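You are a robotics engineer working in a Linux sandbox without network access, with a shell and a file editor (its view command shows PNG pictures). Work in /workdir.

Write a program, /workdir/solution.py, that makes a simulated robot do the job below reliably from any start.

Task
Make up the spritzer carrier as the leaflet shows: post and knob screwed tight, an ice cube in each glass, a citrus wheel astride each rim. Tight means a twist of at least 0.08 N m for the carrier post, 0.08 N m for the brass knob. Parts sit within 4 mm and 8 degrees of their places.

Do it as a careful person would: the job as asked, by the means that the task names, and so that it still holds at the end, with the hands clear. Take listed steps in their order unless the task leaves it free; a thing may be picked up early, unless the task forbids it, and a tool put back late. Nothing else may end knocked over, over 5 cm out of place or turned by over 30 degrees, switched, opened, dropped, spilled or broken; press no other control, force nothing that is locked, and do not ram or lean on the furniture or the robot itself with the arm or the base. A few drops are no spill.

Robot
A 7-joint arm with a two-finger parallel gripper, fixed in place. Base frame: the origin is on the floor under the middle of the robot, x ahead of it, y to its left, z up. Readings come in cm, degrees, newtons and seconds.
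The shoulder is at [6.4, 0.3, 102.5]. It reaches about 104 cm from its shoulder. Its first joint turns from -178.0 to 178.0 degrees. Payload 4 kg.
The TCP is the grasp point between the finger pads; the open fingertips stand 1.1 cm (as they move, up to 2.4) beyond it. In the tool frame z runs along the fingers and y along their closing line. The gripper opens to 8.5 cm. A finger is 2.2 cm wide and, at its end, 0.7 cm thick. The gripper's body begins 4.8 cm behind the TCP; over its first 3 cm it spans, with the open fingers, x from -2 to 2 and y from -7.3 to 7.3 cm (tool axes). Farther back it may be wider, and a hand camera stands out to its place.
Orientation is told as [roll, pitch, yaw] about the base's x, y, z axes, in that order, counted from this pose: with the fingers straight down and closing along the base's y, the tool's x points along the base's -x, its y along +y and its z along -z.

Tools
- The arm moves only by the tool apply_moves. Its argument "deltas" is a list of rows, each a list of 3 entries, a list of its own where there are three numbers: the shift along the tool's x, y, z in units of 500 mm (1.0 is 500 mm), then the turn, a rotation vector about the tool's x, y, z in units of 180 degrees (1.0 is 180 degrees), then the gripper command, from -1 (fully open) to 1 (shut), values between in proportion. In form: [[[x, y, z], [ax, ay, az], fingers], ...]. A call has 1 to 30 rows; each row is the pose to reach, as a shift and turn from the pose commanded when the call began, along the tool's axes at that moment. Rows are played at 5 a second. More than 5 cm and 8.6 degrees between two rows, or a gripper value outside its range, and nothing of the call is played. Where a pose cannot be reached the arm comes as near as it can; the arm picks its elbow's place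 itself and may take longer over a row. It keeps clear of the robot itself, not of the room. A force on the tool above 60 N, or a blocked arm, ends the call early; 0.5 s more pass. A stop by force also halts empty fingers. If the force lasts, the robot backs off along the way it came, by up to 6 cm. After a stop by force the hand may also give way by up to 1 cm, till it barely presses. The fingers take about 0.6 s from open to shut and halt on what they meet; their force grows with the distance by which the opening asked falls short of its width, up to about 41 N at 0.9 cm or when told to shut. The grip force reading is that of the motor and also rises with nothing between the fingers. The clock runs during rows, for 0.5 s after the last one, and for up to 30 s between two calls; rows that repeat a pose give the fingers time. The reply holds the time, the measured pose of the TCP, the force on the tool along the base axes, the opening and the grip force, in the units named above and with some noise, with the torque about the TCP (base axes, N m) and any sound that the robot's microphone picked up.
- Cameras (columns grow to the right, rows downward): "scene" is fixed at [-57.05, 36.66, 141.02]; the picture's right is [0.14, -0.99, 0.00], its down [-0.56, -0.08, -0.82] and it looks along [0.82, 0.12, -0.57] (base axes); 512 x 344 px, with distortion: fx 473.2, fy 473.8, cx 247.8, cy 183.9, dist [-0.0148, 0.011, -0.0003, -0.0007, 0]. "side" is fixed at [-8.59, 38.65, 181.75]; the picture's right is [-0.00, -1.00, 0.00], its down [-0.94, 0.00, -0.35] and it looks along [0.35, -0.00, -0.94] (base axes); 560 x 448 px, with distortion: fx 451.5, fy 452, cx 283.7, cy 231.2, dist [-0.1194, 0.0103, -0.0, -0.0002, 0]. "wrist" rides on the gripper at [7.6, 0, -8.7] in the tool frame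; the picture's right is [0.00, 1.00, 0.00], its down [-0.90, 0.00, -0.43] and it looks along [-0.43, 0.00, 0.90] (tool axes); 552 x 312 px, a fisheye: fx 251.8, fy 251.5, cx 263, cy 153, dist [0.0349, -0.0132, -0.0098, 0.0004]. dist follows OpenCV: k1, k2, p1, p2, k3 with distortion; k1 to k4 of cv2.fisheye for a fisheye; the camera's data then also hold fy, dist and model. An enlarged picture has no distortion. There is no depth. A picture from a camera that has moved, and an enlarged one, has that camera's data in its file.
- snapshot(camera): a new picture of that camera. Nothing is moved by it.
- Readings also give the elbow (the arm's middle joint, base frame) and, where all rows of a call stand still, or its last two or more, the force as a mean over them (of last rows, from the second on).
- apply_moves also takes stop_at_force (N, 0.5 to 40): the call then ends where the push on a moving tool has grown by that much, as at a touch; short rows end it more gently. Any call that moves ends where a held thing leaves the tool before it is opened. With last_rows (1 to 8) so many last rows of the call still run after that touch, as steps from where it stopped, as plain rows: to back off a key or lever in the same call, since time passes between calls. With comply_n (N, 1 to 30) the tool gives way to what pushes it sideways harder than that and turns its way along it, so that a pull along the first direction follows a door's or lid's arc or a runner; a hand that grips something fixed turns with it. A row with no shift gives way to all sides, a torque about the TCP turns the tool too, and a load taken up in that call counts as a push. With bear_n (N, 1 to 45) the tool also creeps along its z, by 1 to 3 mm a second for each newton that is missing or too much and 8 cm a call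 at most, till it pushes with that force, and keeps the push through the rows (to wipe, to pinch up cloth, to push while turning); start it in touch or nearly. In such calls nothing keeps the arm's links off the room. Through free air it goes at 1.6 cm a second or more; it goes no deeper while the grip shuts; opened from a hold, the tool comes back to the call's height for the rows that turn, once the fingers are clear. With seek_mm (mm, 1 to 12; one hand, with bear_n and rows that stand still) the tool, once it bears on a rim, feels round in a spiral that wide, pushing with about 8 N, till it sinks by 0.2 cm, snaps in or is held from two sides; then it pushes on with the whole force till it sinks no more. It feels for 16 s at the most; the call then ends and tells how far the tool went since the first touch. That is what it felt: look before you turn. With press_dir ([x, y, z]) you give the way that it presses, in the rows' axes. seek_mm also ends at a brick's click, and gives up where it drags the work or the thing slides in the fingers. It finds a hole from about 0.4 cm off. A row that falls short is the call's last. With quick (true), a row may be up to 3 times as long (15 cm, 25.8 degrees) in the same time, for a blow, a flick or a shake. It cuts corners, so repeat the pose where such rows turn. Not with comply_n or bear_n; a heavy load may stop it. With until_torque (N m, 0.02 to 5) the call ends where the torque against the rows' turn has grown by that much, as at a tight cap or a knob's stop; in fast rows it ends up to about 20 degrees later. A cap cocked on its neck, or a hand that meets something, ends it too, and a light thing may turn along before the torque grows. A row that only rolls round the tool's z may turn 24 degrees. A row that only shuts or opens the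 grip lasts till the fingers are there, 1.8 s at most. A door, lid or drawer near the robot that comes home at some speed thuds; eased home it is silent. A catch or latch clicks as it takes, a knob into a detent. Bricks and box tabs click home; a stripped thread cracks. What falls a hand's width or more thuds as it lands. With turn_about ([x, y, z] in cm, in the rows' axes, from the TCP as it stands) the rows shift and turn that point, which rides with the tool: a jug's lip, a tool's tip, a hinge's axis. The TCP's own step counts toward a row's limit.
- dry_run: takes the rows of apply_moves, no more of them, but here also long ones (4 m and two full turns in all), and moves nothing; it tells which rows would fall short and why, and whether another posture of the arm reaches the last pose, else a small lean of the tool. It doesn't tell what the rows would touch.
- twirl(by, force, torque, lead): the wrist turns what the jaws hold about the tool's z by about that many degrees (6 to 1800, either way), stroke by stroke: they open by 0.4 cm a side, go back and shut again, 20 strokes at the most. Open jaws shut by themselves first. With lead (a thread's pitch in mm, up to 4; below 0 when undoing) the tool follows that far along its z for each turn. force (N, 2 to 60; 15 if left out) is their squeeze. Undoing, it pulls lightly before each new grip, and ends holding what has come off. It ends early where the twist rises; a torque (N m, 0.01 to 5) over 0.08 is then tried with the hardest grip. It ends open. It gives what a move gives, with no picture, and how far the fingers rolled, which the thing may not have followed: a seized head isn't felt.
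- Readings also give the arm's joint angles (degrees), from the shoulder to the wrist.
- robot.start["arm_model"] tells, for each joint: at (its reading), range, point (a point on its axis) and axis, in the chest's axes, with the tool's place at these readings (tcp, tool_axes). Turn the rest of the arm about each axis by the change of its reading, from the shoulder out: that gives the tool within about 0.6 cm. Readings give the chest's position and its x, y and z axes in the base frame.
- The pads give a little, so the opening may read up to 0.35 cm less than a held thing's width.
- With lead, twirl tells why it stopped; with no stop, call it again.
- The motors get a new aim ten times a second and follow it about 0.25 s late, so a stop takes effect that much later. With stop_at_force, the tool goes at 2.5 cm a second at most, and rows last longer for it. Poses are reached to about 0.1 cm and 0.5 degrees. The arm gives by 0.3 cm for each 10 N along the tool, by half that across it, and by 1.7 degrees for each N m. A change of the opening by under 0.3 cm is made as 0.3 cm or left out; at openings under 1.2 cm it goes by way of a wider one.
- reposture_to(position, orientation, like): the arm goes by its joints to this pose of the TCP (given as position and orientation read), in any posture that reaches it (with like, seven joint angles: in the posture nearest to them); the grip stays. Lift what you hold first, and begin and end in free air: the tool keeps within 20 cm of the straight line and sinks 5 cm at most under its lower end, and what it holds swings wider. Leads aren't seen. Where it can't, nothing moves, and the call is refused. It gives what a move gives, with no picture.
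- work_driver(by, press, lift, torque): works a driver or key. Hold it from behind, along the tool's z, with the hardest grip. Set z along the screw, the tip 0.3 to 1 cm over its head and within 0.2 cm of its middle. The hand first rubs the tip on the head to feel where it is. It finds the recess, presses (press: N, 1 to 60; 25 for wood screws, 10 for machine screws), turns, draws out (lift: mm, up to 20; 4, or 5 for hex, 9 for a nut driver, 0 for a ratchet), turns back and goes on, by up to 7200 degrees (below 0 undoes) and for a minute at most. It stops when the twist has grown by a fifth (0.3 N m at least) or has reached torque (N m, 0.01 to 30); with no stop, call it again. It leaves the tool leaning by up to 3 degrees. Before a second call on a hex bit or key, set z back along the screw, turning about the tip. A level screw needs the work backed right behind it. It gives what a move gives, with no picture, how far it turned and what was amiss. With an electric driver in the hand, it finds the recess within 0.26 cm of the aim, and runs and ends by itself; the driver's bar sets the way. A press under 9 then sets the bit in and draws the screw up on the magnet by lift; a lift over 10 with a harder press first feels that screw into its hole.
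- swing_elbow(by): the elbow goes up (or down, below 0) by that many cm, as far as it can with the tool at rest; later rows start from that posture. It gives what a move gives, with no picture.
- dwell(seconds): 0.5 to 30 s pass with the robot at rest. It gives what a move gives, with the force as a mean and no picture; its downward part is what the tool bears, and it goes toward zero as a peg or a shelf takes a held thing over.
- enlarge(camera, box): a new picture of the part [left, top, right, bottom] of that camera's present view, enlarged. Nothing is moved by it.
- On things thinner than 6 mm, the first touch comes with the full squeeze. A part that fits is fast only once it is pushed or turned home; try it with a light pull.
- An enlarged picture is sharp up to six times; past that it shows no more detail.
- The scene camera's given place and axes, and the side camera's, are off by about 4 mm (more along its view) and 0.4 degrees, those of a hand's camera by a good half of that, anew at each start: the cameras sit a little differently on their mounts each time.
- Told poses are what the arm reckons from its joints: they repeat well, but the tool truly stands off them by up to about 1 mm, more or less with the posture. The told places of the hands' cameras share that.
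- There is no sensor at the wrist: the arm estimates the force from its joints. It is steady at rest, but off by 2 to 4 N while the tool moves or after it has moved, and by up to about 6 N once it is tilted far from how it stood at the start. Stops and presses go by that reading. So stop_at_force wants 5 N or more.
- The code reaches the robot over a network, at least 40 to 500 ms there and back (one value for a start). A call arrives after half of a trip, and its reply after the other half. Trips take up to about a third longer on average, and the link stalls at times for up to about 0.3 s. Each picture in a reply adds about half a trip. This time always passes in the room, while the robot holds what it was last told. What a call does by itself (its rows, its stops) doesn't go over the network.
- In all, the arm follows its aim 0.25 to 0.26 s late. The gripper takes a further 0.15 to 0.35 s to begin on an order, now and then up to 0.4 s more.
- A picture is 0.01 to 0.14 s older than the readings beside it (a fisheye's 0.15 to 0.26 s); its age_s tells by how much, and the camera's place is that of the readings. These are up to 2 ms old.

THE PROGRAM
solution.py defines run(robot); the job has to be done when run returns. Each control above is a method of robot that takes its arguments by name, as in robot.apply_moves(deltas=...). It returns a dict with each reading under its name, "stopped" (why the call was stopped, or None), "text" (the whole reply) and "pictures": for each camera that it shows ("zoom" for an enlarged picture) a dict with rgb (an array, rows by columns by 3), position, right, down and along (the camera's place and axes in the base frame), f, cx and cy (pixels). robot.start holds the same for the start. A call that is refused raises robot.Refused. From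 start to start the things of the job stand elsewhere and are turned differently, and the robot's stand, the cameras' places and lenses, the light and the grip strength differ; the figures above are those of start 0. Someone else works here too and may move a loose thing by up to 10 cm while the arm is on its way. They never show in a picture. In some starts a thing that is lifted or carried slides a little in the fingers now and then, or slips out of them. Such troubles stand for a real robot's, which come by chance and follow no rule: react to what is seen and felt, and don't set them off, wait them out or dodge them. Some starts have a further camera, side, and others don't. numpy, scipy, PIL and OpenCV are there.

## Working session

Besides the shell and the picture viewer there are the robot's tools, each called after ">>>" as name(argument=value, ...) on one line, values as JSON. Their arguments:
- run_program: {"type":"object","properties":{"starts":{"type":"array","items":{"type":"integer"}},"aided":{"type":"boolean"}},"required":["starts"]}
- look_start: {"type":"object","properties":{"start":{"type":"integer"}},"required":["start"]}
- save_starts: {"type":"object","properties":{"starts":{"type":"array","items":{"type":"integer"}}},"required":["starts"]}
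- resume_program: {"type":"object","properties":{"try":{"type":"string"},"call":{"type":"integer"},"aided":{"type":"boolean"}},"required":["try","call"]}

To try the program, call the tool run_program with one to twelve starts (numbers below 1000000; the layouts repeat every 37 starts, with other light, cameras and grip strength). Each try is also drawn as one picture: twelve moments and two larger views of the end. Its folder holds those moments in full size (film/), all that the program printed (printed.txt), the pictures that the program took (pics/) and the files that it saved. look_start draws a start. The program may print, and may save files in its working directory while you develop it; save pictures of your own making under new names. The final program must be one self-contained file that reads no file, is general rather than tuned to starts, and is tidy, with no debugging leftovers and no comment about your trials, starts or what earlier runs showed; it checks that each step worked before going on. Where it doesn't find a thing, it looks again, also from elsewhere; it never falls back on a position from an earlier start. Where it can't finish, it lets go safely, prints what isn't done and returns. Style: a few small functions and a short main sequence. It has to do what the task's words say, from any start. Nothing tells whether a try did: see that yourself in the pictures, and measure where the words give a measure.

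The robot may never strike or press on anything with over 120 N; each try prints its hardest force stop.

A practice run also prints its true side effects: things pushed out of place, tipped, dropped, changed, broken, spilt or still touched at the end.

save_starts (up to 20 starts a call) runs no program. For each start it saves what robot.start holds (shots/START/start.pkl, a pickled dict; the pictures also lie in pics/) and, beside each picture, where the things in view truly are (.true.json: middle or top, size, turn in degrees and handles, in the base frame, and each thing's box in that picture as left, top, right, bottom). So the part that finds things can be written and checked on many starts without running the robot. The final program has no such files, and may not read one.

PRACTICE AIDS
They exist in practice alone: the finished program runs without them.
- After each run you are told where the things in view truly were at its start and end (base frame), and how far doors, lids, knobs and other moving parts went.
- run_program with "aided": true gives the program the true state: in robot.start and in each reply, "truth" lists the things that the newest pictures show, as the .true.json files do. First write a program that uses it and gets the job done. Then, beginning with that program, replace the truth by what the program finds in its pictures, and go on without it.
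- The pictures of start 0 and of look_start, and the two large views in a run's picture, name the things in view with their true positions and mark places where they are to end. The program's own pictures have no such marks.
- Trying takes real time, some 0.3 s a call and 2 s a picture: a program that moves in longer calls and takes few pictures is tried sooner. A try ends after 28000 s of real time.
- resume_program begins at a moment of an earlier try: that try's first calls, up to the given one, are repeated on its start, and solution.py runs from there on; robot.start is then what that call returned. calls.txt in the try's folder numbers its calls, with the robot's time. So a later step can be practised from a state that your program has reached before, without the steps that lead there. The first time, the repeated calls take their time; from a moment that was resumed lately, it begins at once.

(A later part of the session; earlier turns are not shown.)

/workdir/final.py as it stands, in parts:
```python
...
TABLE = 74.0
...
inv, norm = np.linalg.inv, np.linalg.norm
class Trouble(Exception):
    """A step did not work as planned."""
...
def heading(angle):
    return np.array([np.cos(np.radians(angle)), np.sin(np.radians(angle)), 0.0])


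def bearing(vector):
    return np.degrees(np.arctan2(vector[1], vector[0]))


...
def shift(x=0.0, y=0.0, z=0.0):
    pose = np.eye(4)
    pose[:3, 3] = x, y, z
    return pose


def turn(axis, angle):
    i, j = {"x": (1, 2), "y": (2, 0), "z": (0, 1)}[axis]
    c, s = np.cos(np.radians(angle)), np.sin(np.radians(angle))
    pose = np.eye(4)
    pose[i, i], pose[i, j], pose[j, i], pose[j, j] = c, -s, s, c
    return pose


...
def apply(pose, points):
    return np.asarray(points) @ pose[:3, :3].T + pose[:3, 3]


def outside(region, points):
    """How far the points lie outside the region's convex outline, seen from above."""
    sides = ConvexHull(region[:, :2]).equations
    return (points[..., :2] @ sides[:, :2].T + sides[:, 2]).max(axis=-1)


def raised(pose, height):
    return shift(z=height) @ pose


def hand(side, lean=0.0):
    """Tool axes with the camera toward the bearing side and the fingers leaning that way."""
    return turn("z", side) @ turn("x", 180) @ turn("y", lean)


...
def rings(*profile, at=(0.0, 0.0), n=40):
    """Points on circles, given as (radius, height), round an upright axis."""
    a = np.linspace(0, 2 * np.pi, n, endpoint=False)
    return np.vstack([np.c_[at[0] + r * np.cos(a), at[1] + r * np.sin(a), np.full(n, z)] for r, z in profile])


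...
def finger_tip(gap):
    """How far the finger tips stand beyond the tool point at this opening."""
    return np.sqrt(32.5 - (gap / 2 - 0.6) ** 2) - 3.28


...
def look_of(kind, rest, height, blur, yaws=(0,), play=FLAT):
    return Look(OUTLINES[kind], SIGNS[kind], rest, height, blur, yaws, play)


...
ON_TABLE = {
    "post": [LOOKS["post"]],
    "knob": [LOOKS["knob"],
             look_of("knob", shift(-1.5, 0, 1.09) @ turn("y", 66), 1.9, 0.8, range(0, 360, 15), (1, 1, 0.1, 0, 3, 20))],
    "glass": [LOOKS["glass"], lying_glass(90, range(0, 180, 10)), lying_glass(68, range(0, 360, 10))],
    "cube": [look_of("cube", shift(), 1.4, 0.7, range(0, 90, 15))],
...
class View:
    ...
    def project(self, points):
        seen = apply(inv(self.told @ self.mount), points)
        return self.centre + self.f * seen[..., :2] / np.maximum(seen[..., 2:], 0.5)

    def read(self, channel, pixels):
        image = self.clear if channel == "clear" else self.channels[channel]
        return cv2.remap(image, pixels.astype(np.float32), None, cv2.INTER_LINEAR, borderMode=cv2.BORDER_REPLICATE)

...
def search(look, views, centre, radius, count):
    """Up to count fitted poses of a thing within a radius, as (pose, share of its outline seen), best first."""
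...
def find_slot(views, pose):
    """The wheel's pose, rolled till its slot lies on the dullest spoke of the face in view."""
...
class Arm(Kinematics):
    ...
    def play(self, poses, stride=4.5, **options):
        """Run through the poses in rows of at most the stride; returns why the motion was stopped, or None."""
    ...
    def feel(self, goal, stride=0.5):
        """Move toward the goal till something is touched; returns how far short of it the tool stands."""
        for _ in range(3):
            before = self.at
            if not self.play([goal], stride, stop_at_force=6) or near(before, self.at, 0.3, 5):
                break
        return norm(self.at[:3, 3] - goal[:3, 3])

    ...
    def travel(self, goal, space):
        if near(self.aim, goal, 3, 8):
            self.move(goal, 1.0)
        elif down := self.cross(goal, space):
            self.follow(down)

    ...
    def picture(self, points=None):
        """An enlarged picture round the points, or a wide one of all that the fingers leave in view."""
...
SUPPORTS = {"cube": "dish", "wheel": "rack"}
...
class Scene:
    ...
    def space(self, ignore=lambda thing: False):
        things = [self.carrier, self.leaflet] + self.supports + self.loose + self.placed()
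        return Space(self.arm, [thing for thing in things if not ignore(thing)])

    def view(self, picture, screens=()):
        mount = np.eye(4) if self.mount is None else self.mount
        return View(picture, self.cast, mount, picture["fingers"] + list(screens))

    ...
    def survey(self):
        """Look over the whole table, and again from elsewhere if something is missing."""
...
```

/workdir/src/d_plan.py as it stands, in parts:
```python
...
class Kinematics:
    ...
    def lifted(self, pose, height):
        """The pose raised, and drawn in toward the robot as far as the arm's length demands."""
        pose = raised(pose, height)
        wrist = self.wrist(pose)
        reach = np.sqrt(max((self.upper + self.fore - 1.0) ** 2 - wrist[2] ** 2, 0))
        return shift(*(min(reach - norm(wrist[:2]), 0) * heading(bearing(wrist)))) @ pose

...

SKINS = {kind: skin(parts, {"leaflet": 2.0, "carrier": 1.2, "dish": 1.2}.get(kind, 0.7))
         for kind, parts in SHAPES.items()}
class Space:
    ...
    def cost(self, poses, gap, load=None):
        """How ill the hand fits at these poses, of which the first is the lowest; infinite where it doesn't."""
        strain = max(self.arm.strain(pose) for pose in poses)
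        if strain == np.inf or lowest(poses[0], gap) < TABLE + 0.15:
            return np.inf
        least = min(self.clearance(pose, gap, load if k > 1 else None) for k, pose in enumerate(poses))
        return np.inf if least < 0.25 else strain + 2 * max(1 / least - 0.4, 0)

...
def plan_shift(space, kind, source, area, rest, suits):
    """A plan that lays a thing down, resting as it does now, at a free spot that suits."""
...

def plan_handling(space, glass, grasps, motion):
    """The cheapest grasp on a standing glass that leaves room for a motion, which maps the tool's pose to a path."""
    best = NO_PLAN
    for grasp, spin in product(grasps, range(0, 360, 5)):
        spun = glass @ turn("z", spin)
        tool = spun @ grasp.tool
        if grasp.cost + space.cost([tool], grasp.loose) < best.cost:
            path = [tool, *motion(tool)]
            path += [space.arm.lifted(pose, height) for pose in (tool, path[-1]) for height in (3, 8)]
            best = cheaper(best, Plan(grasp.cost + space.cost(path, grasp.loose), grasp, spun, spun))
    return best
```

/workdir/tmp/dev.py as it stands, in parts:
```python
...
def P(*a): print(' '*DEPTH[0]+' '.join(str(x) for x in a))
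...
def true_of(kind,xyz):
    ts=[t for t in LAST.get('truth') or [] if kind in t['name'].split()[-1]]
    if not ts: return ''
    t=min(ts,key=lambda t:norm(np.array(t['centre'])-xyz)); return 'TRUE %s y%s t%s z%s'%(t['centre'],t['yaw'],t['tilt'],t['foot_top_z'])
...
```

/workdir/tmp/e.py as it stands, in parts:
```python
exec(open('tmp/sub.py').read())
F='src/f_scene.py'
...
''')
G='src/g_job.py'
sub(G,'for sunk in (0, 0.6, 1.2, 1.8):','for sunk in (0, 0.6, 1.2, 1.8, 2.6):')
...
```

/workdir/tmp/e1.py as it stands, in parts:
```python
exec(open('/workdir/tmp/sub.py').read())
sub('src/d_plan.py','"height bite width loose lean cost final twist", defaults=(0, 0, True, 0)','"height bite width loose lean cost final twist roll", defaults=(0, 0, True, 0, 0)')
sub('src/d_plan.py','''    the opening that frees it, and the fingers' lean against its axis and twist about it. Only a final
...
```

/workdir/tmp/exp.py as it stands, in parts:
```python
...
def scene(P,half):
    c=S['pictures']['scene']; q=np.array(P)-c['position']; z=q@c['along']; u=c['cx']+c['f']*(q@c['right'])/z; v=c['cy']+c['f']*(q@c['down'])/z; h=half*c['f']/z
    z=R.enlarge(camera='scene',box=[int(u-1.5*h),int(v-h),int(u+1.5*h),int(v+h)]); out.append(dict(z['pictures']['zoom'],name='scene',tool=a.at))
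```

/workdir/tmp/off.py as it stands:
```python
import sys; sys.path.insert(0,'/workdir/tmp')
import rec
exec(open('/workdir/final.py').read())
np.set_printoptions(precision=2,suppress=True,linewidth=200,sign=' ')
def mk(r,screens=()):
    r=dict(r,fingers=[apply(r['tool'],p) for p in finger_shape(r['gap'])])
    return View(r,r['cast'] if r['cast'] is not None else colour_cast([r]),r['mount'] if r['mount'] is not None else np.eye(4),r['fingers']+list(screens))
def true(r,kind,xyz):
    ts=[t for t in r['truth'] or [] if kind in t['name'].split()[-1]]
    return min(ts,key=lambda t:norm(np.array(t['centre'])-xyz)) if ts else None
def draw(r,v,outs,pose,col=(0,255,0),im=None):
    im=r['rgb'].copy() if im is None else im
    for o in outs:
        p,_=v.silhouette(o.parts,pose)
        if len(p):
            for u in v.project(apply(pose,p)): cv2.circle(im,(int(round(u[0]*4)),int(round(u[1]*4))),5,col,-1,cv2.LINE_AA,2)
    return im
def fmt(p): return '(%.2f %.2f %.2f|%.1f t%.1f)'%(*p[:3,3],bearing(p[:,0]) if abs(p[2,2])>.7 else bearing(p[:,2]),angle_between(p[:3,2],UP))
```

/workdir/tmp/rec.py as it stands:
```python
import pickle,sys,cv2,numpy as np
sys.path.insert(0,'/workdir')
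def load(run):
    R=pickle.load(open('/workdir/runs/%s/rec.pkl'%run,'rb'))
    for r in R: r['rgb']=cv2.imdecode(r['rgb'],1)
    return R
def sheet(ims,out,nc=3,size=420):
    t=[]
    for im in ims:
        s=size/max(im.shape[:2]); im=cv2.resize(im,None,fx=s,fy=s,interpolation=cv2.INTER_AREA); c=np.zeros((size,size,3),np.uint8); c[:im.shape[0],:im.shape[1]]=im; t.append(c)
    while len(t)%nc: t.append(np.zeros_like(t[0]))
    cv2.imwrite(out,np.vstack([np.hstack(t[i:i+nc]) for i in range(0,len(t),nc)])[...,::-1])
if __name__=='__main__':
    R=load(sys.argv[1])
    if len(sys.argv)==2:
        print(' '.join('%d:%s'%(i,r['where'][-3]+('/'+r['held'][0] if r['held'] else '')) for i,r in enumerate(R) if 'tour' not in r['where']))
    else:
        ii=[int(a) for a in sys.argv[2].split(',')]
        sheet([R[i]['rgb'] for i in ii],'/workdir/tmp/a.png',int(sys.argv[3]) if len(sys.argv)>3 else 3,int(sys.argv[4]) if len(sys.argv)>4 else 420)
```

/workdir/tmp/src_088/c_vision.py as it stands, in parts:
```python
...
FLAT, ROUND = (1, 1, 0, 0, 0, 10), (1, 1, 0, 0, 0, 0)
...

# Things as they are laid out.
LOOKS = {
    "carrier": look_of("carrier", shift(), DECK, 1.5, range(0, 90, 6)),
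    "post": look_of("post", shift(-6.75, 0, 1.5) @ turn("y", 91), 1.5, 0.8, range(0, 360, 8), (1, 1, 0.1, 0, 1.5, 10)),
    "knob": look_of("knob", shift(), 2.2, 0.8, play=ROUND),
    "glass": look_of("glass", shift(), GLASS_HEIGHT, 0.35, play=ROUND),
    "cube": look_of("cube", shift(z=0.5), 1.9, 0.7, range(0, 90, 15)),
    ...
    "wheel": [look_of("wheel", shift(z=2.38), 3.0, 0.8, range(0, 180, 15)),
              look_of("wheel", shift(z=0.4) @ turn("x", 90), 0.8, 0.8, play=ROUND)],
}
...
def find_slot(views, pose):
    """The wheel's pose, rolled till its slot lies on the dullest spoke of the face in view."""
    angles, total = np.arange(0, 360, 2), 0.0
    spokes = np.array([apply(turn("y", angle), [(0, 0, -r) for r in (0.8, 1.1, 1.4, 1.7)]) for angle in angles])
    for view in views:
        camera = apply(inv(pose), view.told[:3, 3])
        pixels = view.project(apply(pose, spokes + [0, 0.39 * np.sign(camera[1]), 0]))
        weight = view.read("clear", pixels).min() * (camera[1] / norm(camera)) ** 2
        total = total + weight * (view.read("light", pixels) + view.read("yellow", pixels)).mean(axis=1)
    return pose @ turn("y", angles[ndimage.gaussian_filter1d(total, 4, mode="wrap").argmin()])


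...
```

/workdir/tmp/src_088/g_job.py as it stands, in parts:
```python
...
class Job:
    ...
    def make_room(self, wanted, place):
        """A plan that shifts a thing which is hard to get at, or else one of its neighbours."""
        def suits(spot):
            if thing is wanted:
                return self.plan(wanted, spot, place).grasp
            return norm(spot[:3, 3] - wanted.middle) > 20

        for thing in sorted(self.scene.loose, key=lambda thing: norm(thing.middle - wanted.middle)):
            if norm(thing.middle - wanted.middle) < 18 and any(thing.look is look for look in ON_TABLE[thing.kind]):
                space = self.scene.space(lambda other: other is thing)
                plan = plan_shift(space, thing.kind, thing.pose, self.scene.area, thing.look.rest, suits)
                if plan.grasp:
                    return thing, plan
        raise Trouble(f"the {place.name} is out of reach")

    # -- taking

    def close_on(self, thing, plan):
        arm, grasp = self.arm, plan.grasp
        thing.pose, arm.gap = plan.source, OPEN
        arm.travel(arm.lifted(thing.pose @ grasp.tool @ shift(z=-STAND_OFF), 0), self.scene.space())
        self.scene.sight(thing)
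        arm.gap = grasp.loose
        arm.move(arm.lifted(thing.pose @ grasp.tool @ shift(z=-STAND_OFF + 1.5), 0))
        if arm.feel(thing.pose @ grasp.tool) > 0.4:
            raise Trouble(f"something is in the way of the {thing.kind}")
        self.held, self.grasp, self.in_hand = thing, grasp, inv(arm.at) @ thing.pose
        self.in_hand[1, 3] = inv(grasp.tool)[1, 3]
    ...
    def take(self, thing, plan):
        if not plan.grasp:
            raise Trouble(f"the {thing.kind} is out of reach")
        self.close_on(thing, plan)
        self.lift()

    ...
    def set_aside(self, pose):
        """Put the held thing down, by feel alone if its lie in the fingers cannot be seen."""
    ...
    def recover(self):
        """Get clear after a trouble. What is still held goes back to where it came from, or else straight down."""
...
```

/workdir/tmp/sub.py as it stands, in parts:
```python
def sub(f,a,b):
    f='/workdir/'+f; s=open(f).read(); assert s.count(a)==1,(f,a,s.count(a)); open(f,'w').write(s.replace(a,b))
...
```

```bash
cd /workdir && python3 tmp/rec.py 090_start231 110,111,112,113,114,115,116,117,119 3 330
```

```text
(no output)
```

View /workdir/tmp/a.png

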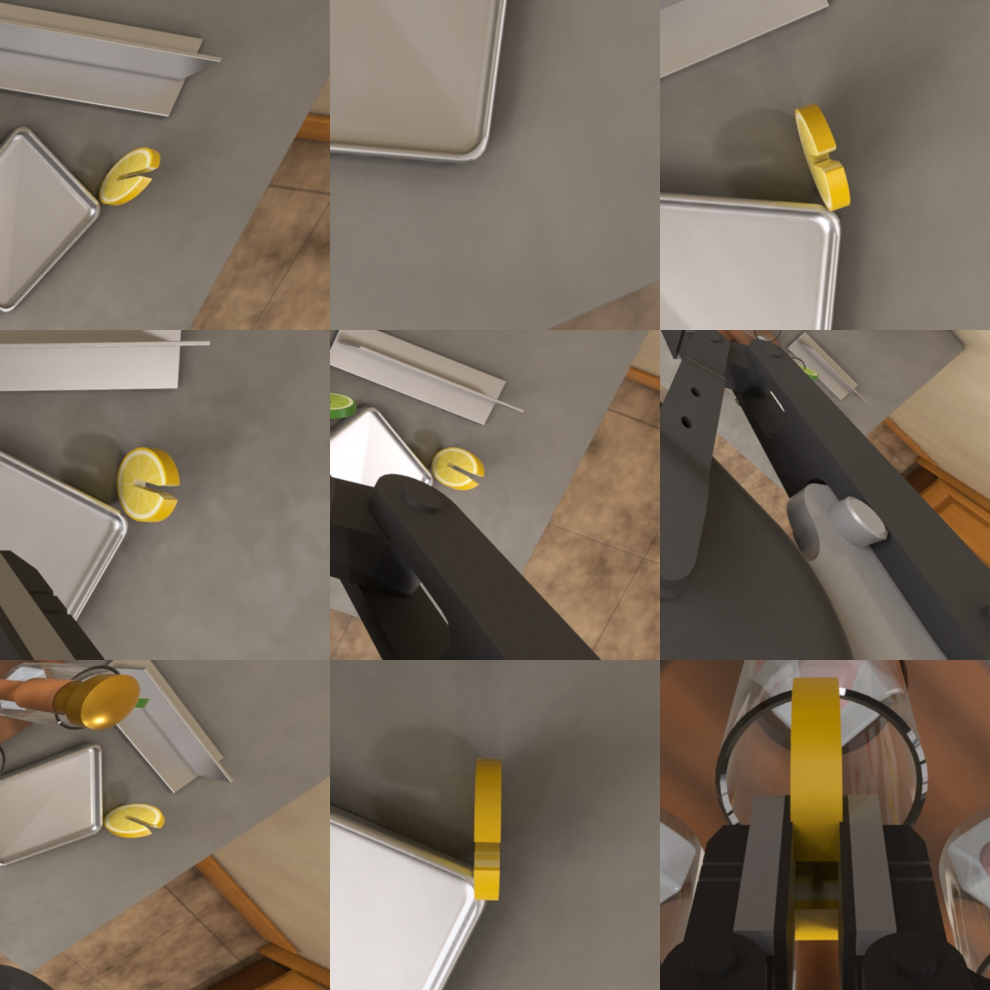

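```bash
cd /workdir && for s in 232 233 236 240 241 234; do echo == $s; grep -n "DROP\|adopt\|find_strays\|Looking\|make_room" runs/090_start$s/log.txt | grep -v TROUBLE | head -12 | cut -c1-150; done; ls runs/090_start232 runs/090_start232/film
```

```text
== 232
362:Looking again: DROP wheel.
407: find_strays wheel
434:  -> adopt lemon [ 63.97  34.42  76.38] (63.97 34.42 76.38|48.0 t2.0) 
525: make_room 
527:Looking again: the lemon wheel is out of reach.
574: make_room 
576:Looking again: the lemon wheel is out of reach.
623: make_room 
625:Looking again: the lemon wheel is out of reach.
672: make_room 
674:Looking again: the lemon wheel is out of reach.
721: make_room 
== 233
249:Looking again: DROP glass.
286: find_strays glass
315:  -> adopt glass [ 11.18  77.87  76.97] (13.04 74.05 76.97|116.0 t89.9) 
318: make_room 
320:Looking again: the glass is out of reach.
359: make_room 
361:Looking again: the glass is out of reach.
400: make_room 
402:Looking again: the glass is out of reach.
441: make_room 
443:Looking again: the glass is out of reach.
482: make_room 
== 236
91:Looking again: DROP knob.
118: find_strays knob
143:  -> adopt knob [ 21.65  47.55  75.85] (20.06 48.62 75.17|-33.9 t70.4) 
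418:Looking again: DROP cube.
459: find_strays cube
482:  -> adopt cube [ 51.39  30.2   75.4 ] (51.39 30.20 74.00|24.0 t0.0) 
494:Looking again: something is in the way of the cube.
547:Looking again: something is in the way of the cube.
600:Looking again: something is in the way of the cube.
652:Looking again: something is in the way of the cube.
705:Looking again: something is in the way of the cube.
== 240
557:Looking again: DROP wheel.
602: find_strays wheel
707: find_strays wheel
828:Looking again: no lemon wheel was found.
873: find_strays wheel
978: find_strays wheel
1071:Looking again: no lemon wheel was found.
1116: find_strays wheel
1200: find_strays wheel
1272:Looking again: no lemon wheel was found.
1317: find_strays wheel
1401: find_strays wheel
== 241
161:Looking again: DROP glass.
198: find_strays glass
309: find_strays glass
416:Looking again: the glass is not in the fingers.
453: find_strays glass
482:  -> adopt glass [ 32.25  28.08  78.25] (32.25 28.08 74.00|0.0 t0.0) 
565: find_strays glass
718:Looking again: no glass was found.
755: find_strays glass
866: find_strays glass
964:Looking again: no glass was found.
1001: find_strays glass
== 234
597:Looking again: DROP wheel.
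642: find_strays wheel
747: find_strays wheel
910:Looking again: DROP wheel.
956: find_strays wheel
1004:  -> adopt lime [ 52.63  43.74  76.95] (52.63 43.74 76.95|31.3 t0.0) 
1062: find_strays wheel
1186:Looking again: no lemon wheel was found.
1232: find_strays wheel
1337: find_strays wheel
1430:Looking again: no lemon wheel was found.
1475: find_strays wheel
runs/090_start232:
calls.txt
film
film.png
log.txt
pics
printed.txt
rec.pkl
solution.py

runs/090_start232/film:
00_0s.png
01_27s.png
02_54s.png
03_84s.png
04_189s.png
05_284s.png
06_423s.png
07_523s.png
08_613s.png
09_768s.png
10_901s.png
11_1101s.png
```

```bash
cd /workdir && python3 - <<'E'
import sys; sys.path.insert(0,'/workdir/tmp')
exec(open('/workdir/tmp/off.py').read())
ims=[]
for s,xyz in ((232,(63.9,34.5,76.4)),(236,(51.4,30.2,75.4)),(240,(44.5,28.0,76.4)),(241,(58.7,42.1,78.3))):
    R=rec.load('090_start%d'%s)
    best=[]
    for i,r in enumerate(R):
        if i<len(R)*0.45 or r['mount'] is None: continue
        v=mk(r); u=v.project(np.array([xyz]))[0]; h,w=r['rgb'].shape[:2]
        d=norm(v.told[:3,3]-xyz); rad=int(7*v.f/d)
        if rad*0.6<u[0]<w-rad*0.6 and rad*0.6<u[1]<h-rad*0.6 and v.read('clear',u[None,None])[0,0]>.5:
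            best.append((v.f/d,i,u,rad,v.told[:3,3]))
    best.sort(key=lambda b:-b[0]); ch=[]
    for b in best:
        if all(norm(b[4]-c[4])>12 for c in ch): ch.append(b)
    for b in (ch+ch)[:4]:
        r=R[b[1]]; ims.append(cv2.getRectSubPix(r['rgb'],(2*b[3],2*b[3]),tuple(map(float,b[2]))))
    print(s,[b[1] for b in ch[:4]])
rec.sheet(ims,'/workdir/tmp/a.png',4,260)
E
```

```text
232 [68, 67, 69, 73]
236 [86, 110, 82, 81]
240 [229, 350, 263, 228]
241 [307, 387, 273, 386]
```

View /workdir/tmp/a.png

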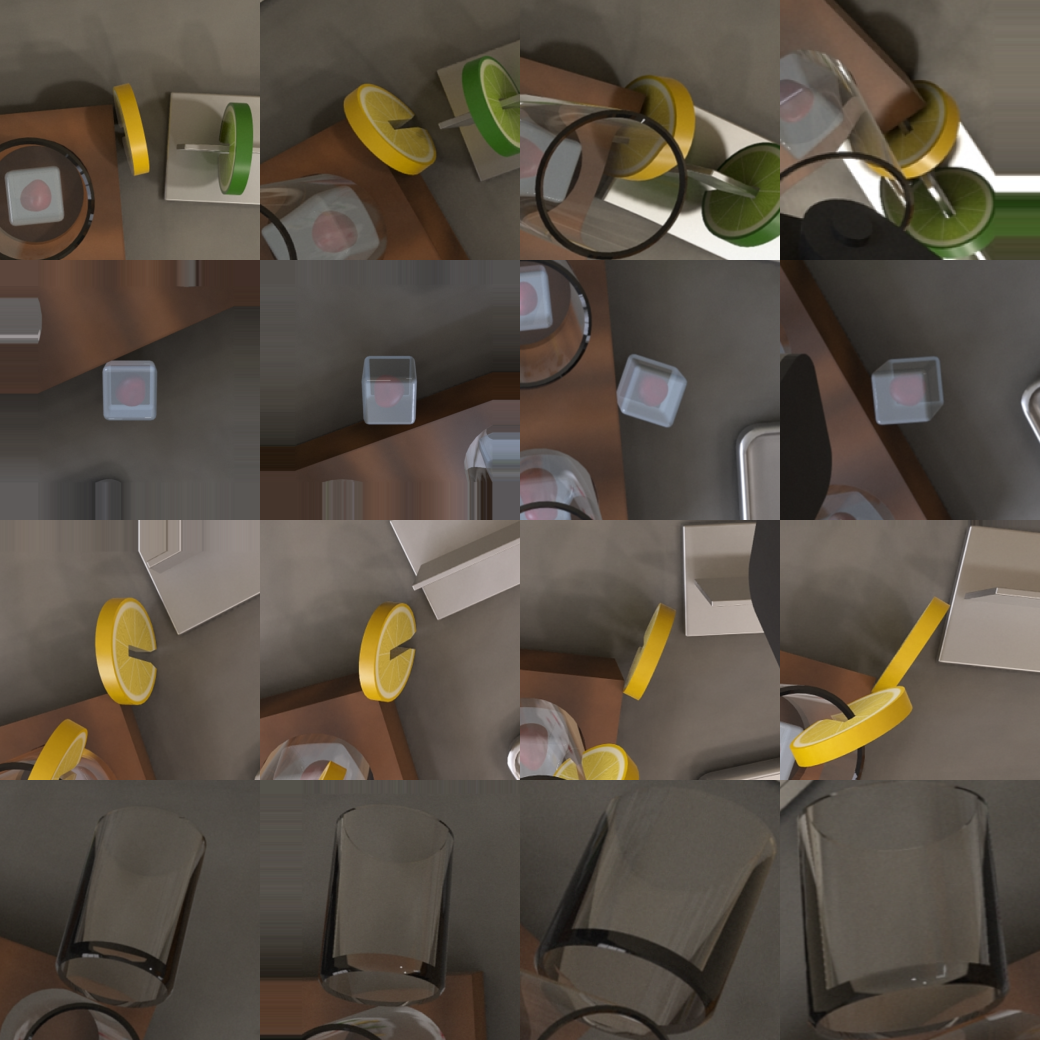

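```bash
cd /workdir && echo 240; sed -n 600,830p runs/090_start240/log.txt | grep "search\|survey" | cut -c1-170 | head -24; echo 236; sed -n 483,495p runs/090_start236/log.txt | cut -c1-260; echo 241;  sed -n 196,420p runs/090_start241/log.txt | grep "search\|close_on\|TROUBLE\|survey" | cut -c1-170 | head -24
```

```text
240
  search ['wheel'] 3.6 44,29:0.51 42,28:0.23 18,-7:0.14 47,29:0.09 22,-9:0.00 42,30:0.00
  search ['wheel'] 3.0 44,28:0.45 47,29:0.17 18,-8:0.14 42,26:0.12
  search ['wheel'] 0.8 44,29:0.29
  search ['wheel'] 5.8 
  search ['wheel'] 3.5999999999999996 
  search ['wheel'] 3.6 44,28:0.16 42,27:0.11
  search ['wheel'] 3.0 44,28:0.30 42,28:0.16
  search ['wheel'] 0.8 44,29:0.13
  search ['wheel'] 5.8 46,29:0.19 42,28:0.06
  search ['wheel'] 3.5999999999999996 44,29:0.13 46,27:0.10
  search ['wheel'] 3.6 44,29:0.24 42,28:0.11
  search ['wheel'] 3.0 45,28:0.33 42,27:0.10
  search ['wheel'] 0.8 44,29:0.13
  search ['wheel'] 5.8 47,29:0.13 43,29:0.10
  search ['wheel'] 3.5999999999999996 44,29:0.12 46,27:0.06
  search ['wheel'] 3.6 44,28:0.18 46,30:0.07
  search ['wheel'] 3.0 45,28:0.33 42,27:0.10
  search ['wheel'] 0.8 44,29:0.13
  search ['wheel'] 5.8 45,29:0.13 42,28:0.09
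  search ['wheel'] 3.5999999999999996 45,27:0.15 44,30:0.07
  search ['wheel'] 3.6 44,28:0.21 41,28:0.10
  search ['wheel'] 3.0 44,28:0.25 42,28:0.15
  search ['wheel'] 0.8 44,29:0.14
  search ['wheel'] 5.8 44,29:0.13 41,28:0.08
236
-> survey mount [ 0.3   0.    0.18 -0.27  0.29  0.06] carrier (43.05 38.39 74.00|137.6 t0.0) lemon(70.41 19.42 76.95|31.2 t0.0) lime(62.32 32.87 76.95|30.7 t0.0) lime(67.64 23.97 76.95|28.1 t0.0) lemon(65.03 28.38 76.95|30.9 t0.0) cube(51.39 30.20 74.00|24.0 t
fill ==== cube (35.44 38.04 76.10|137.6 t0.0)
 close_on cube (51.39 30.20 74.00|24.0 t0.0) cost 5.0 (2.35, 0.45, 2.8, 4.2, 10, 0.8333333333333334, True, 0, 0)
  #314 apply_m 14  t 896.4 r529 [52.18, 28.41, 96.72] F [2.0, -0.3, -0.6] gap 8.53 0.1 q23,34,-3,73,-8,71,89 
  #315 apply_m 5  t 898.0 r530 [52.11, 28.44, 87.05] F [0.8, -0.4, -0.4] gap 8.53 0.1 q22,40,-5,82,-8,57,91 
  #316 pic86 [205, 71, 321, 187]
  -> sight 0.96 [ 51.39  30.23  75.4 ] 
  #317 apply_m 2  t 899.9 r532 [52.07, 28.75, 85.6] F [1.9, -1.4, -1.8] gap 4.15 0.2 q23,41,-3,83,-9,55,92 
  #318 apply_m 15 {'stop_at_force': 6} t 903.7 r533 [51.55, 29.87, 78.86] F [1.0, -1.1, 2.7] gap 4.15 0.4 q24,47,-4,85,-9,46,92 ['stopped in row 15: the force on the tool changed by as much as was asked; the commanded pose now lies on the r']
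  #319 apply_m 2 {'stop_at_force': 6} t 904.9 r534 [51.58, 29.85, 78.86] F [1.4, -1.5, 2.0] gap 4.15 0.4 q24,47,-5,85,-8,46,92 ['stopped in row 2: the force on the tool changed by as much as was asked; the commanded pose now lies on the ro']
  TROUBLE in close_on something is in the way of the cube
Looking again: something is in the way of the cube.
recover 
241
  search ['glass'] 8.5 35,2:0.25 -5,33:0.21 56,42:0.18 24,-6:0.14 -10,32:0.12
  search [] 2.9000000000000004 -2,52:0.51 3,47:0.51 57,43:0.50 60,43:0.50 -3,16:0.48 -1,43:0.41 57,32:0.40 56,36:0.39
  search [] 4.2809112002613094 3,46:0.45 55,32:0.43 61,43:0.36 54,41:0.35 55,44:0.35 57,42:0.30 53,39:0.26 61,38:0.26
  search ['glass'] 11.3 47,40:0.31 52,41:0.28
  search [] 5.7 57,37:0.40 51,43:0.32
  search [] 7.080911200261309 51,39:0.37 57,43:0.34
  search ['glass'] 8.5 
  search [] 2.9000000000000004 58,42:0.33 54,41:0.23
  search [] 4.2809112002613094 54,39:0.29 56,44:0.26
  search ['glass'] 11.3 
  search [] 5.7 54,42:0.37 56,43:0.24
  search [] 7.080911200261309 58,41:0.32 59,43:0.21
  search ['glass'] 8.5 
  search [] 2.9000000000000004 61,43:0.18 62,39:0.11
  search [] 4.2809112002613094 61,43:0.21 62,44:0.15
  search ['glass'] 11.3 
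  search [] 5.7 59,42:0.21
  search [] 7.080911200261309 59,43:0.13
  search ['glass'] 8.5 
  search [] 2.9000000000000004 51,35:0.37 61,38:0.25
  search [] 4.2809112002613094 59,37:0.27 59,31:0.20
  search ['glass'] 11.3 
  search [] 5.7 58,36:0.35 60,36:0.24
  search [] 7.080911200261309 50,35:0.35 58,36:0.30
```

```bash
cd /workdir && cat > tmp/lw.py <<'E'
exec(open('/workdir/tmp/off.py').read())
def leaning_wheel(tilt):
    rest = shift(z=2.38*np.cos(np.radians(tilt))+0.39*np.sin(np.radians(tilt))) @ turn("x", tilt)
    return look_of("wheel", rest, rest[2,3]+0.5, 0.8, range(0,360,15), (1,1,0.3,12,0,10))
for run,c in (('090_start240',(44.5,28.0,76.4)),('090_start232',(63.9,34.5,76.4)),('090_start231',(69.1,17.1,76.4)),('090_start234',None)):
    R=rec.load(run)
    ii=[i for i,r in enumerate(R) if 'find_strays' in r['where']]
    if run.endswith('231'): ii=ii[7:]
    if c is None:
        print([ (i) for i in ii[::7]]); continue
    vs=[mk(R[i]) for i in ii[:7]]
    for name,look in [('up',ON_TABLE['wheel'][0]),('up+play',ON_TABLE['wheel'][0]._replace(play=(1,1,0.1,12,0,10)))]+[(t,leaning_wheel(t)) for t in (25,55)]:
        for p,q in search(look,vs,np.array(c),2.5,2)[:1]: print(run,name,p[:3,3],'normal',p[:3,1],'%.2f'%q, fmt(find_slot(vs,p)))
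E
python3 tmp/lw.py; grep -n "search \['wheel'\] 3.[06] \|search \['wheel'\] 0.8" runs/090_start234/log.txt | sed -n 2,14p | cut -c1-150; tail -3 runs/090_start234/log.txt | cut -c1-200;  cat runs/090_start234/printed.txt | cut -c1-400
```

```text
090_start240 up [ 44.28  28.23  76.38] normal [-0.58  0.81  0.  ] 0.21 (44.28 28.23 76.38|35.5 t8.0)
090_start240 up+play [ 44.39  28.04  76.62] normal [-0.42  0.86 -0.28] 0.67 (44.39 28.04 76.62|25.3 t16.9)
090_start240 25 [ 44.52  27.91  76.09] normal [-0.35  0.84  0.42] 0.22 (44.52 27.91 76.09|-0.8 t49.1)
090_start240 55 [ 44.19  28.37  75.8 ] normal [-0.31  0.69  0.66] 0.29 (44.19 28.37 75.80|2.3 t66.8)
090_start232 up [ 63.97  34.44  76.38] normal [-0.75  0.67  0.  ] 0.44 (63.97 34.44 76.38|48.2 t2.0)
090_start232 up+play [ 63.99  34.37  76.51] normal [-0.74  0.67 -0.06] 0.55 (63.99 34.37 76.51|47.5 t5.2)
090_start232 25 [ 63.76  34.66  75.92] normal [-0.52  0.76  0.39] 0.27 (63.76 34.66 75.92|29.1 t77.0)
090_start232 55 [ 63.86  34.56  75.56] normal [-0.43  0.62  0.66] 0.26 (63.86 34.56 75.56|26.8 t81.2)
090_start231 up [ 69.13  17.09  76.38] normal [-0.66  0.76  0.  ] 0.83 (69.13 17.09 76.38|-139.0 t178.0)
090_start231 up+play [ 69.13  17.08  76.34] normal [-0.65  0.76  0.01] 0.83 (69.13 17.08 76.34|-139.4 t178.0)
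090_start231 25 [ 69.13  17.09  76.34] normal [-0.66  0.75  0.02] 0.88 (69.13 17.09 76.34|-139.1 t177.0)
090_start231 55 [ 68.94  17.27  76.4 ] normal [-0.58  0.76  0.27] 0.48 (68.94 17.27 76.40|-142.9 t164.2)
[105, 112, 119, 126, 140, 147, 154, 161, 188, 195, 202, 209, 223, 230, 237, 244, 266, 273, 280, 287, 301, 308, 315, 322, 340, 347, 354, 361, 375, 382, 389, 396, 414, 421]
643:  search ['wheel'] 3.6 61,31:0.78 85,22:0.42 88,22:0.38 91,18:0.33 89,20:0.30 77,14:0.29 62,32:0.29 79,16:0.28
644:  search ['wheel'] 3.0 61,31:0.45 88,22:0.42 91,18:0.37 85,22:0.36 89,20:0.31 78,14:0.29 80,16:0.25 21,-10:0.16
645:  search ['wheel'] 0.8 87,21:0.27 61,32:0.24 89,23:0.23 20,-11:0.10
664:  search ['wheel'] 3.6 61,30:0.22 61,33:0.14
665:  search ['wheel'] 3.0 61,30:0.23 58,32:0.14
666:  search ['wheel'] 0.8 61,31:0.12
685:  search ['wheel'] 3.6 61,30:0.21 61,33:0.20
686:  search ['wheel'] 3.0 61,31:0.43
687:  search ['wheel'] 0.8 61,31:0.12
706:  search ['wheel'] 3.6 61,30:0.24 61,33:0.21
707:  search ['wheel'] 3.0 61,30:0.25 61,33:0.20
708:  search ['wheel'] 0.8 61,31:0.13
727:  search ['wheel'] 3.6 
#1174 apply_m 7  t 2064.4 r1307 [25.31, 41.16, 110.01] F [3.2, 3.5, 0.8] gap 8.5 0.1 q49,25,-14,66,-4,94,118 
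The carrier is made up.
real 1307.3876640796661
14 done 1307 s  ['centre_ice', 'turn_ice', 'centre_ice', 'centre_ice', 'lemon wheel:line_up DROP wheel', 'lime wheel:line_up DROP wheel', 'lemon wheel:fill no lemon wheel was found', 'lemon wheel:fill no lemon wheel was found', 'lemon wheel:fill no lemon wheel was found'] c 0.08/-1 c 0.15/-3 c 0.11/-1 c 0.02/-1 w 0.08/-0 w 0.01/0 w 0.11/-0 w 0.02/0
```

```bash
cd /workdir && cat tmp/sub.py && python3 - <<'E'
exec(open('tmp/sub.py').read())
sub('src/d_plan.py','{"leaflet": 2.0, "carrier": 1.2, "dish": 1.2}','{"leaflet": 2.0, "dish": 1.2}')
sub('src/c_vision.py','''        weight = view.read("clear", pixels).min() * (camera[1] / norm(camera)) ** 2
        total = total + weight * (view.read("light", pixels) + view.read("yellow", pixels)).mean(axis=1)
''','''        vivid = view.read("light", pixels) + view.read("yellow", pixels)
        weights = view.read("clear", pixels) * (camera[1] / norm(camera)) ** 2
        total = total + (weights * (vivid - np.average(vivid, weights=weights + 1e-9))).mean(axis=1)
''')
sub('src/c_vision.py','''# Things as they are laid out.''','''def leaning_wheel(tilt):
    rest = shift(z=2.38 * np.cos(np.radians(tilt)) + 0.39 * abs(np.sin(np.radians(tilt)))) @ turn("x", tilt)
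    return look_of("wheel", rest, rest[2, 3] + 0.5, 0.8, range(0, 180, 15), (1, 1, 0.2, 12, 0, 10))


# Things as they are laid out.''')
sub('src/c_vision.py','''look_of("wheel", shift(z=0.4) @ turn("x", 90), 0.8, 0.8, play=ROUND)],''','''look_of("wheel", shift(z=0.4) @ turn("x", 90), 0.8, 0.8, play=ROUND),
              *map(leaning_wheel, (0, 40, -40, 75, -75))],''')
sub('src/d_plan.py','''def plan_handling(''','''def plan_drag(space, thing, area):
    """The shut fingers' pose on a thing's top, and a step that draws it to where it lies freer and handier."""
    points = apply(thing.pose, SKINS[thing.kind])
    top = points[points[:, 2] > points[:, 2].max() - 0.15].mean(axis=0)

    def merit(step):
        room = sum(min(space.tree.query(points + share * step)[0].min(), 5) for share in (0.15, 0.3, 0.6, 1))
        return room - abs(norm((top + step - space.arm.shoulder)[:2]) - 56) / 2 - max(outside(area, top + step), 0)

    tools = [shift(*top) @ hand(side, lean) @ shift(z=-finger_tip(0))
             for lean in (0, 15, 30, 45) for side in range(0, 360, 15)]
    for step in sorted((6 * heading(way) for way in range(0, 360, 15)), key=merit, reverse=True)[:6]:
        costs = [space.cost([shift(*share * step) @ space.arm.lifted(tool, height) for height in (0, 4, 10)
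                             for share in (0, 0.5, 1)], 0) + 1 + tool[2, 2] for tool in tools]
        if min(costs) < np.inf:
            return tools[np.argmin(costs)], step
    raise Trouble(f"the {thing.kind} is out of reach")


def plan_handling(''')
sub('src/g_job.py','''                    return thing, plan
        raise Trouble(f"the {place.name} is out of reach")
''','''                    return thing, plan
        if wanted.look is not LOOKS[wanted.kind]:
            self.drag(wanted)
        raise Trouble(f"no grasp fits the {place.name}")

    def drag(self, thing):
        """Draw a fallen thing out into the open, with the shut fingers resting on its top."""
        arm = self.arm
        tool, step = plan_drag(self.scene.space(lambda other: other is thing), thing, self.scene.area)
        arm.gap = 0
        arm.travel(arm.lifted(tool, 3), self.scene.space())
        arm.feel(raised(tool, -0.4), 0.3)
        pressed = raised(arm.aim, -0.15)
        arm.play([pressed, shift(*step) @ pressed], 0.5, stop_at_force=15)
''')
E
cat > tmp/exp6.py <<'E'
# experiment: drag physics
def tr(kind,xyz):
    JOB.arm.travel(shift(*xyz[:2],TABLE+22)@hand(bearing(xyz-JOB.arm.shoulder),0),JOB.scene.space()); JOB.arm.picture(xyz+rings((9,0))); return true_of(kind,xyz)
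def _run(robot):
    job=Job(robot); sc=job.scene; sc.survey(); out=[]
    for kind,n in (('cube',1),('wheel',3),('glass',0)):
        if not n: continue
        th=min((t for t in sc.loose if t.kind==kind),key=lambda t:abs(norm(t.middle-job.arm.shoulder)-55))
        plan=plan_shift(sc.space(lambda o:o is th or o.kind==SUPPORTS[kind]),kind,th.pose,sc.area,ON_TABLE[kind][0].rest,lambda s:True)
        job.take(th,plan); job.set_aside(plan.target); th.look=ON_TABLE[kind][0]; sc.begun.add('post')
        for k in range(n):
            P('EXP before',kind,fmt(th.pose),tr(kind,th.middle))
            P('EXP step',plan_drag(sc.space(lambda o:o is th),th,sc.area)[1])
            job.drag(th); job.recover()
            P('EXP after',tr(kind,th.middle))
            old=list(sc.loose); sc.survey(); th=next((t for t in sc.loose if not any(t is o for o in old)),th)
E
./build.sh tmp/exp6.py
```

```text
def sub(f,a,b):
    f='/workdir/'+f; s=open(f).read(); assert s.count(a)==1,(f,a,s.count(a)); open(f,'w').write(s.replace(a,b))
def between(f,a,b,new):
    f='/workdir/'+f; s=open(f).read(); i=s.index(a); j=s.index(b,i) if b else len(s); open(f,'w').write(s[:i]+new+s[j:])
1600 final.py
```

>>> run_program(starts=[2,5,7], aided=true)

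```text
start 2: the program ran to its end; ended at 450 s after 236 calls; force stops 0; side effects: none; picture: runs/091_start2/film.png
truly, at the start (base frame, cm): spritzer carrier middle [42.7, 36.3, 76.0], turned -43.0 degrees; spritzer glass middle [16.7, 45.8, 78.2], turned -53.0 degrees; berry ice cube middle [45.7, 11.4, 75.9], turned -43.0 degrees; lime wheel middle [54.7, 25.0, 76.9], turned 48.0 degrees; spritzer glass middle [18.2, 68.0, 78.2], turned 40.0 degrees; berry ice cube middle [50.5, 7.8, 75.9], turned -39.0 degrees; lemon wheel middle [58.5, 21.5, 76.9], turned 48.0 degrees; spritzer glass middle [27.0, 60.2, 78.2], turned -33.0 degrees; berry ice cube middle [49.3, 16.2, 75.9], turned -35.0 degrees; lime wheel middle [62.4, 18.1, 76.9], turned 48.0 degrees; spritzer glass middle [11.8, 39.4, 78.2], turned 48.0 degrees; berry ice cube middle [54.1, 12.6, 75.9], turned -31.0 degrees; lemon wheel middle [66.3, 14.6, 76.9], turned 48.0 degrees; carrier post middle [18.1, 34.3, 75.2], turned 156.0 degrees; brass knob middle [9.0, 57.4, 75.6], turned -120.0 degrees; leaflet middle [59.7, 54.5, 87.3], turned -37.0 degrees
truly, at the end (base frame, cm): spritzer carrier middle [42.7, 36.3, 76.0], turned -43.0 degrees; spritzer glass middle [16.7, 45.8, 78.2], turned -53.0 degrees; berry ice cube middle [45.7, 11.4, 75.9], turned -43.0 degrees; lime wheel middle [32.8, 51.9, 74.4], turned -12.0 degrees; spritzer glass middle [18.2, 68.0, 78.2], turned 40.0 degrees; berry ice cube middle [50.5, 7.8, 75.9], turned -39.0 degrees; lemon wheel middle [58.5, 21.5, 76.9], turned 48.0 degrees; spritzer glass middle [27.0, 60.2, 78.2], turned -33.0 degrees; berry ice cube middle [49.3, 16.2, 75.9], turned -35.0 degrees; lime wheel middle [62.4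, 18.1, 76.9], turned 48.0 degrees; spritzer glass middle [11.8, 39.4, 78.2], turned 48.0 degrees; berry ice cube middle [23.3, 51.9, 75.4], turned -115.0 degrees; lemon wheel middle [66.3, 14.6, 76.9], turned 48.0 degrees; carrier post middle [18.1, 34.3, 75.2], turned 156.0 degrees; brass knob middle [9.0, 57.4, 75.6], turned -120.0 degrees
0 done 242 s  []

start 5: the program ran to its end; ended at 388 s after 233 calls; force stops 0; side effects: none; picture: runs/091_start5/film.png
truly, at the start (base frame, cm): spritzer carrier middle [41.4, 31.5, 76.0], turned -151.0 degrees; spritzer glass middle [18.5, 43.7, 78.2], turned 124.0 degrees; berry ice cube middle [53.2, 17.3, 75.9], turned -69.0 degrees; lime wheel middle [66.9, 31.1, 76.9], turned 62.0 degrees; spritzer glass middle [32.9, 51.5, 78.2], turned 127.0 degrees; berry ice cube middle [56.0, 11.9, 75.9], turned -65.0 degrees; lemon wheel middle [71.5, 28.7, 76.9], turned 62.0 degrees; spritzer glass middle [35.0, 63.6, 78.2], turned -159.0 degrees; berry ice cube middle [58.5, 20.0, 75.9], turned -61.0 degrees; lime wheel middle [76.0, 26.2, 76.9], turned 62.0 degrees; spritzer glass middle [20.1, 69.6, 78.2], turned 18.0 degrees; berry ice cube middle [61.3, 14.7, 75.9], turned -57.0 degrees; lemon wheel middle [80.6, 23.7, 76.9], turned 62.0 degrees; carrier post middle [11.7, 54.8, 75.4], turned 128.0 degrees; brass knob middle [48.7, 53.7, 75.6], turned 146.0 degrees
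truly, at the end (base frame, cm): spritzer carrier middle [41.4, 31.5, 76.0], turned -151.0 degrees; spritzer glass middle [18.5, 43.7, 78.2], turned 124.0 degrees; berry ice cube middle [23.1, 51.2, 75.4], turned -106.0 degrees; lime wheel middle [57.7, 37.6, 74.4], turned 47.0 degrees; spritzer glass middle [32.9, 51.5, 78.2], turned 127.0 degrees; berry ice cube middle [56.0, 11.9, 75.9], turned -65.0 degrees; lemon wheel middle [71.5, 28.7, 76.9], turned 62.0 degrees; spritzer glass middle [35.0, 63.6, 78.2], turned -159.0 degrees; berry ice cube middle [58.5, 20.0, 75.9], turned -61.0 degrees; lime wheel middle [76.0, 26.2, 76.9], turned 62.0 degrees; spritzer glass middle [20.1, 69.6, 78.2], turned 18.0 degrees; berry ice cube middle [61.3, 14.7, 75.9], turned -57.0 degrees; lemon wheel middle [80.6, 23.7, 76.9], turned 62.0 degrees; carrier post middle [11.7, 54.8, 75.4], turned 128.0 degrees; brass knob middle [48.7, 53.7, 75.6], turned 146.0 degrees
0 done 224 s  []

start 7: the program ran to its end; ended at 422 s after 252 calls; force stops 0; side effects: none; picture: runs/091_start7/film.png
truly, at the start (base frame, cm): spritzer carrier middle [37.8, 23.8, 76.0], turned -49.0 degrees; spritzer glass middle [29.2, 46.8, 78.2], turned 98.0 degrees; berry ice cube middle [52.2, 12.2, 75.9], turned -74.0 degrees; lime wheel middle [60.9, 32.4, 76.9], turned 47.0 degrees; spritzer glass middle [15.0, 55.1, 78.2], turned 126.0 degrees; berry ice cube middle [54.5, 6.6, 75.9], turned -70.0 degrees; lemon wheel middle [64.7, 28.9, 76.9], turned 47.0 degrees; spritzer glass middle [34.7, 72.1, 78.2], turned 156.0 degrees; berry ice cube middle [57.7, 14.4, 75.9], turned -66.0 degrees; lime wheel middle [68.6, 25.4, 76.9], turned 47.0 degrees; spritzer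 glass middle [48.4, 35.2, 78.2], turned -40.0 degrees; berry ice cube middle [60.0, 8.9, 75.9], turned -62.0 degrees; lemon wheel middle [72.4, 21.8, 76.9], turned 47.0 degrees; carrier post middle [46.2, 50.9, 75.4], turned 160.0 degrees; brass knob middle [24.8, 61.2, 75.6], turned 33.0 degrees; chiller cap middle [-4.9, 70.0, 75.4], turned -45.0 degrees
truly, at the end (base frame, cm): spritzer carrier middle [37.8, 23.8, 76.0], turned -49.0 degrees; spritzer glass middle [20.8, 50.9, 78.2], turned 102.0 degrees; berry ice cube middle [44.1, 43.3, 75.4], turned -124.0 degrees; lime wheel middle [31.7, 51.6, 74.4], turned -107.0 degrees; spritzer glass middle [15.0, 55.1, 78.2], turned 126.0 degrees; berry ice cube middle [54.5, 6.6, 75.9], turned -70.0 degrees; lemon wheel middle [64.7, 28.9, 76.9], turned 47.0 degrees; spritzer glass middle [34.7, 72.1, 78.2], turned 156.0 degrees; berry ice cube middle [57.7, 14.4, 75.9], turned -66.0 degrees; lime wheel middle [68.6, 25.4, 76.9], turned 47.0 degrees; spritzer glass middle [48.4, 35.2, 78.2], turned -40.0 degrees; berry ice cube middle [60.0, 8.9, 75.9], turned -62.0 degrees; lemon wheel middle [72.4, 21.8, 76.9], turned 47.0 degrees; carrier post middle [46.2, 50.9, 75.4], turned 160.0 degrees; brass knob middle [24.8, 61.2, 75.6], turned 33.0 degrees
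0 done 241 s  []
```

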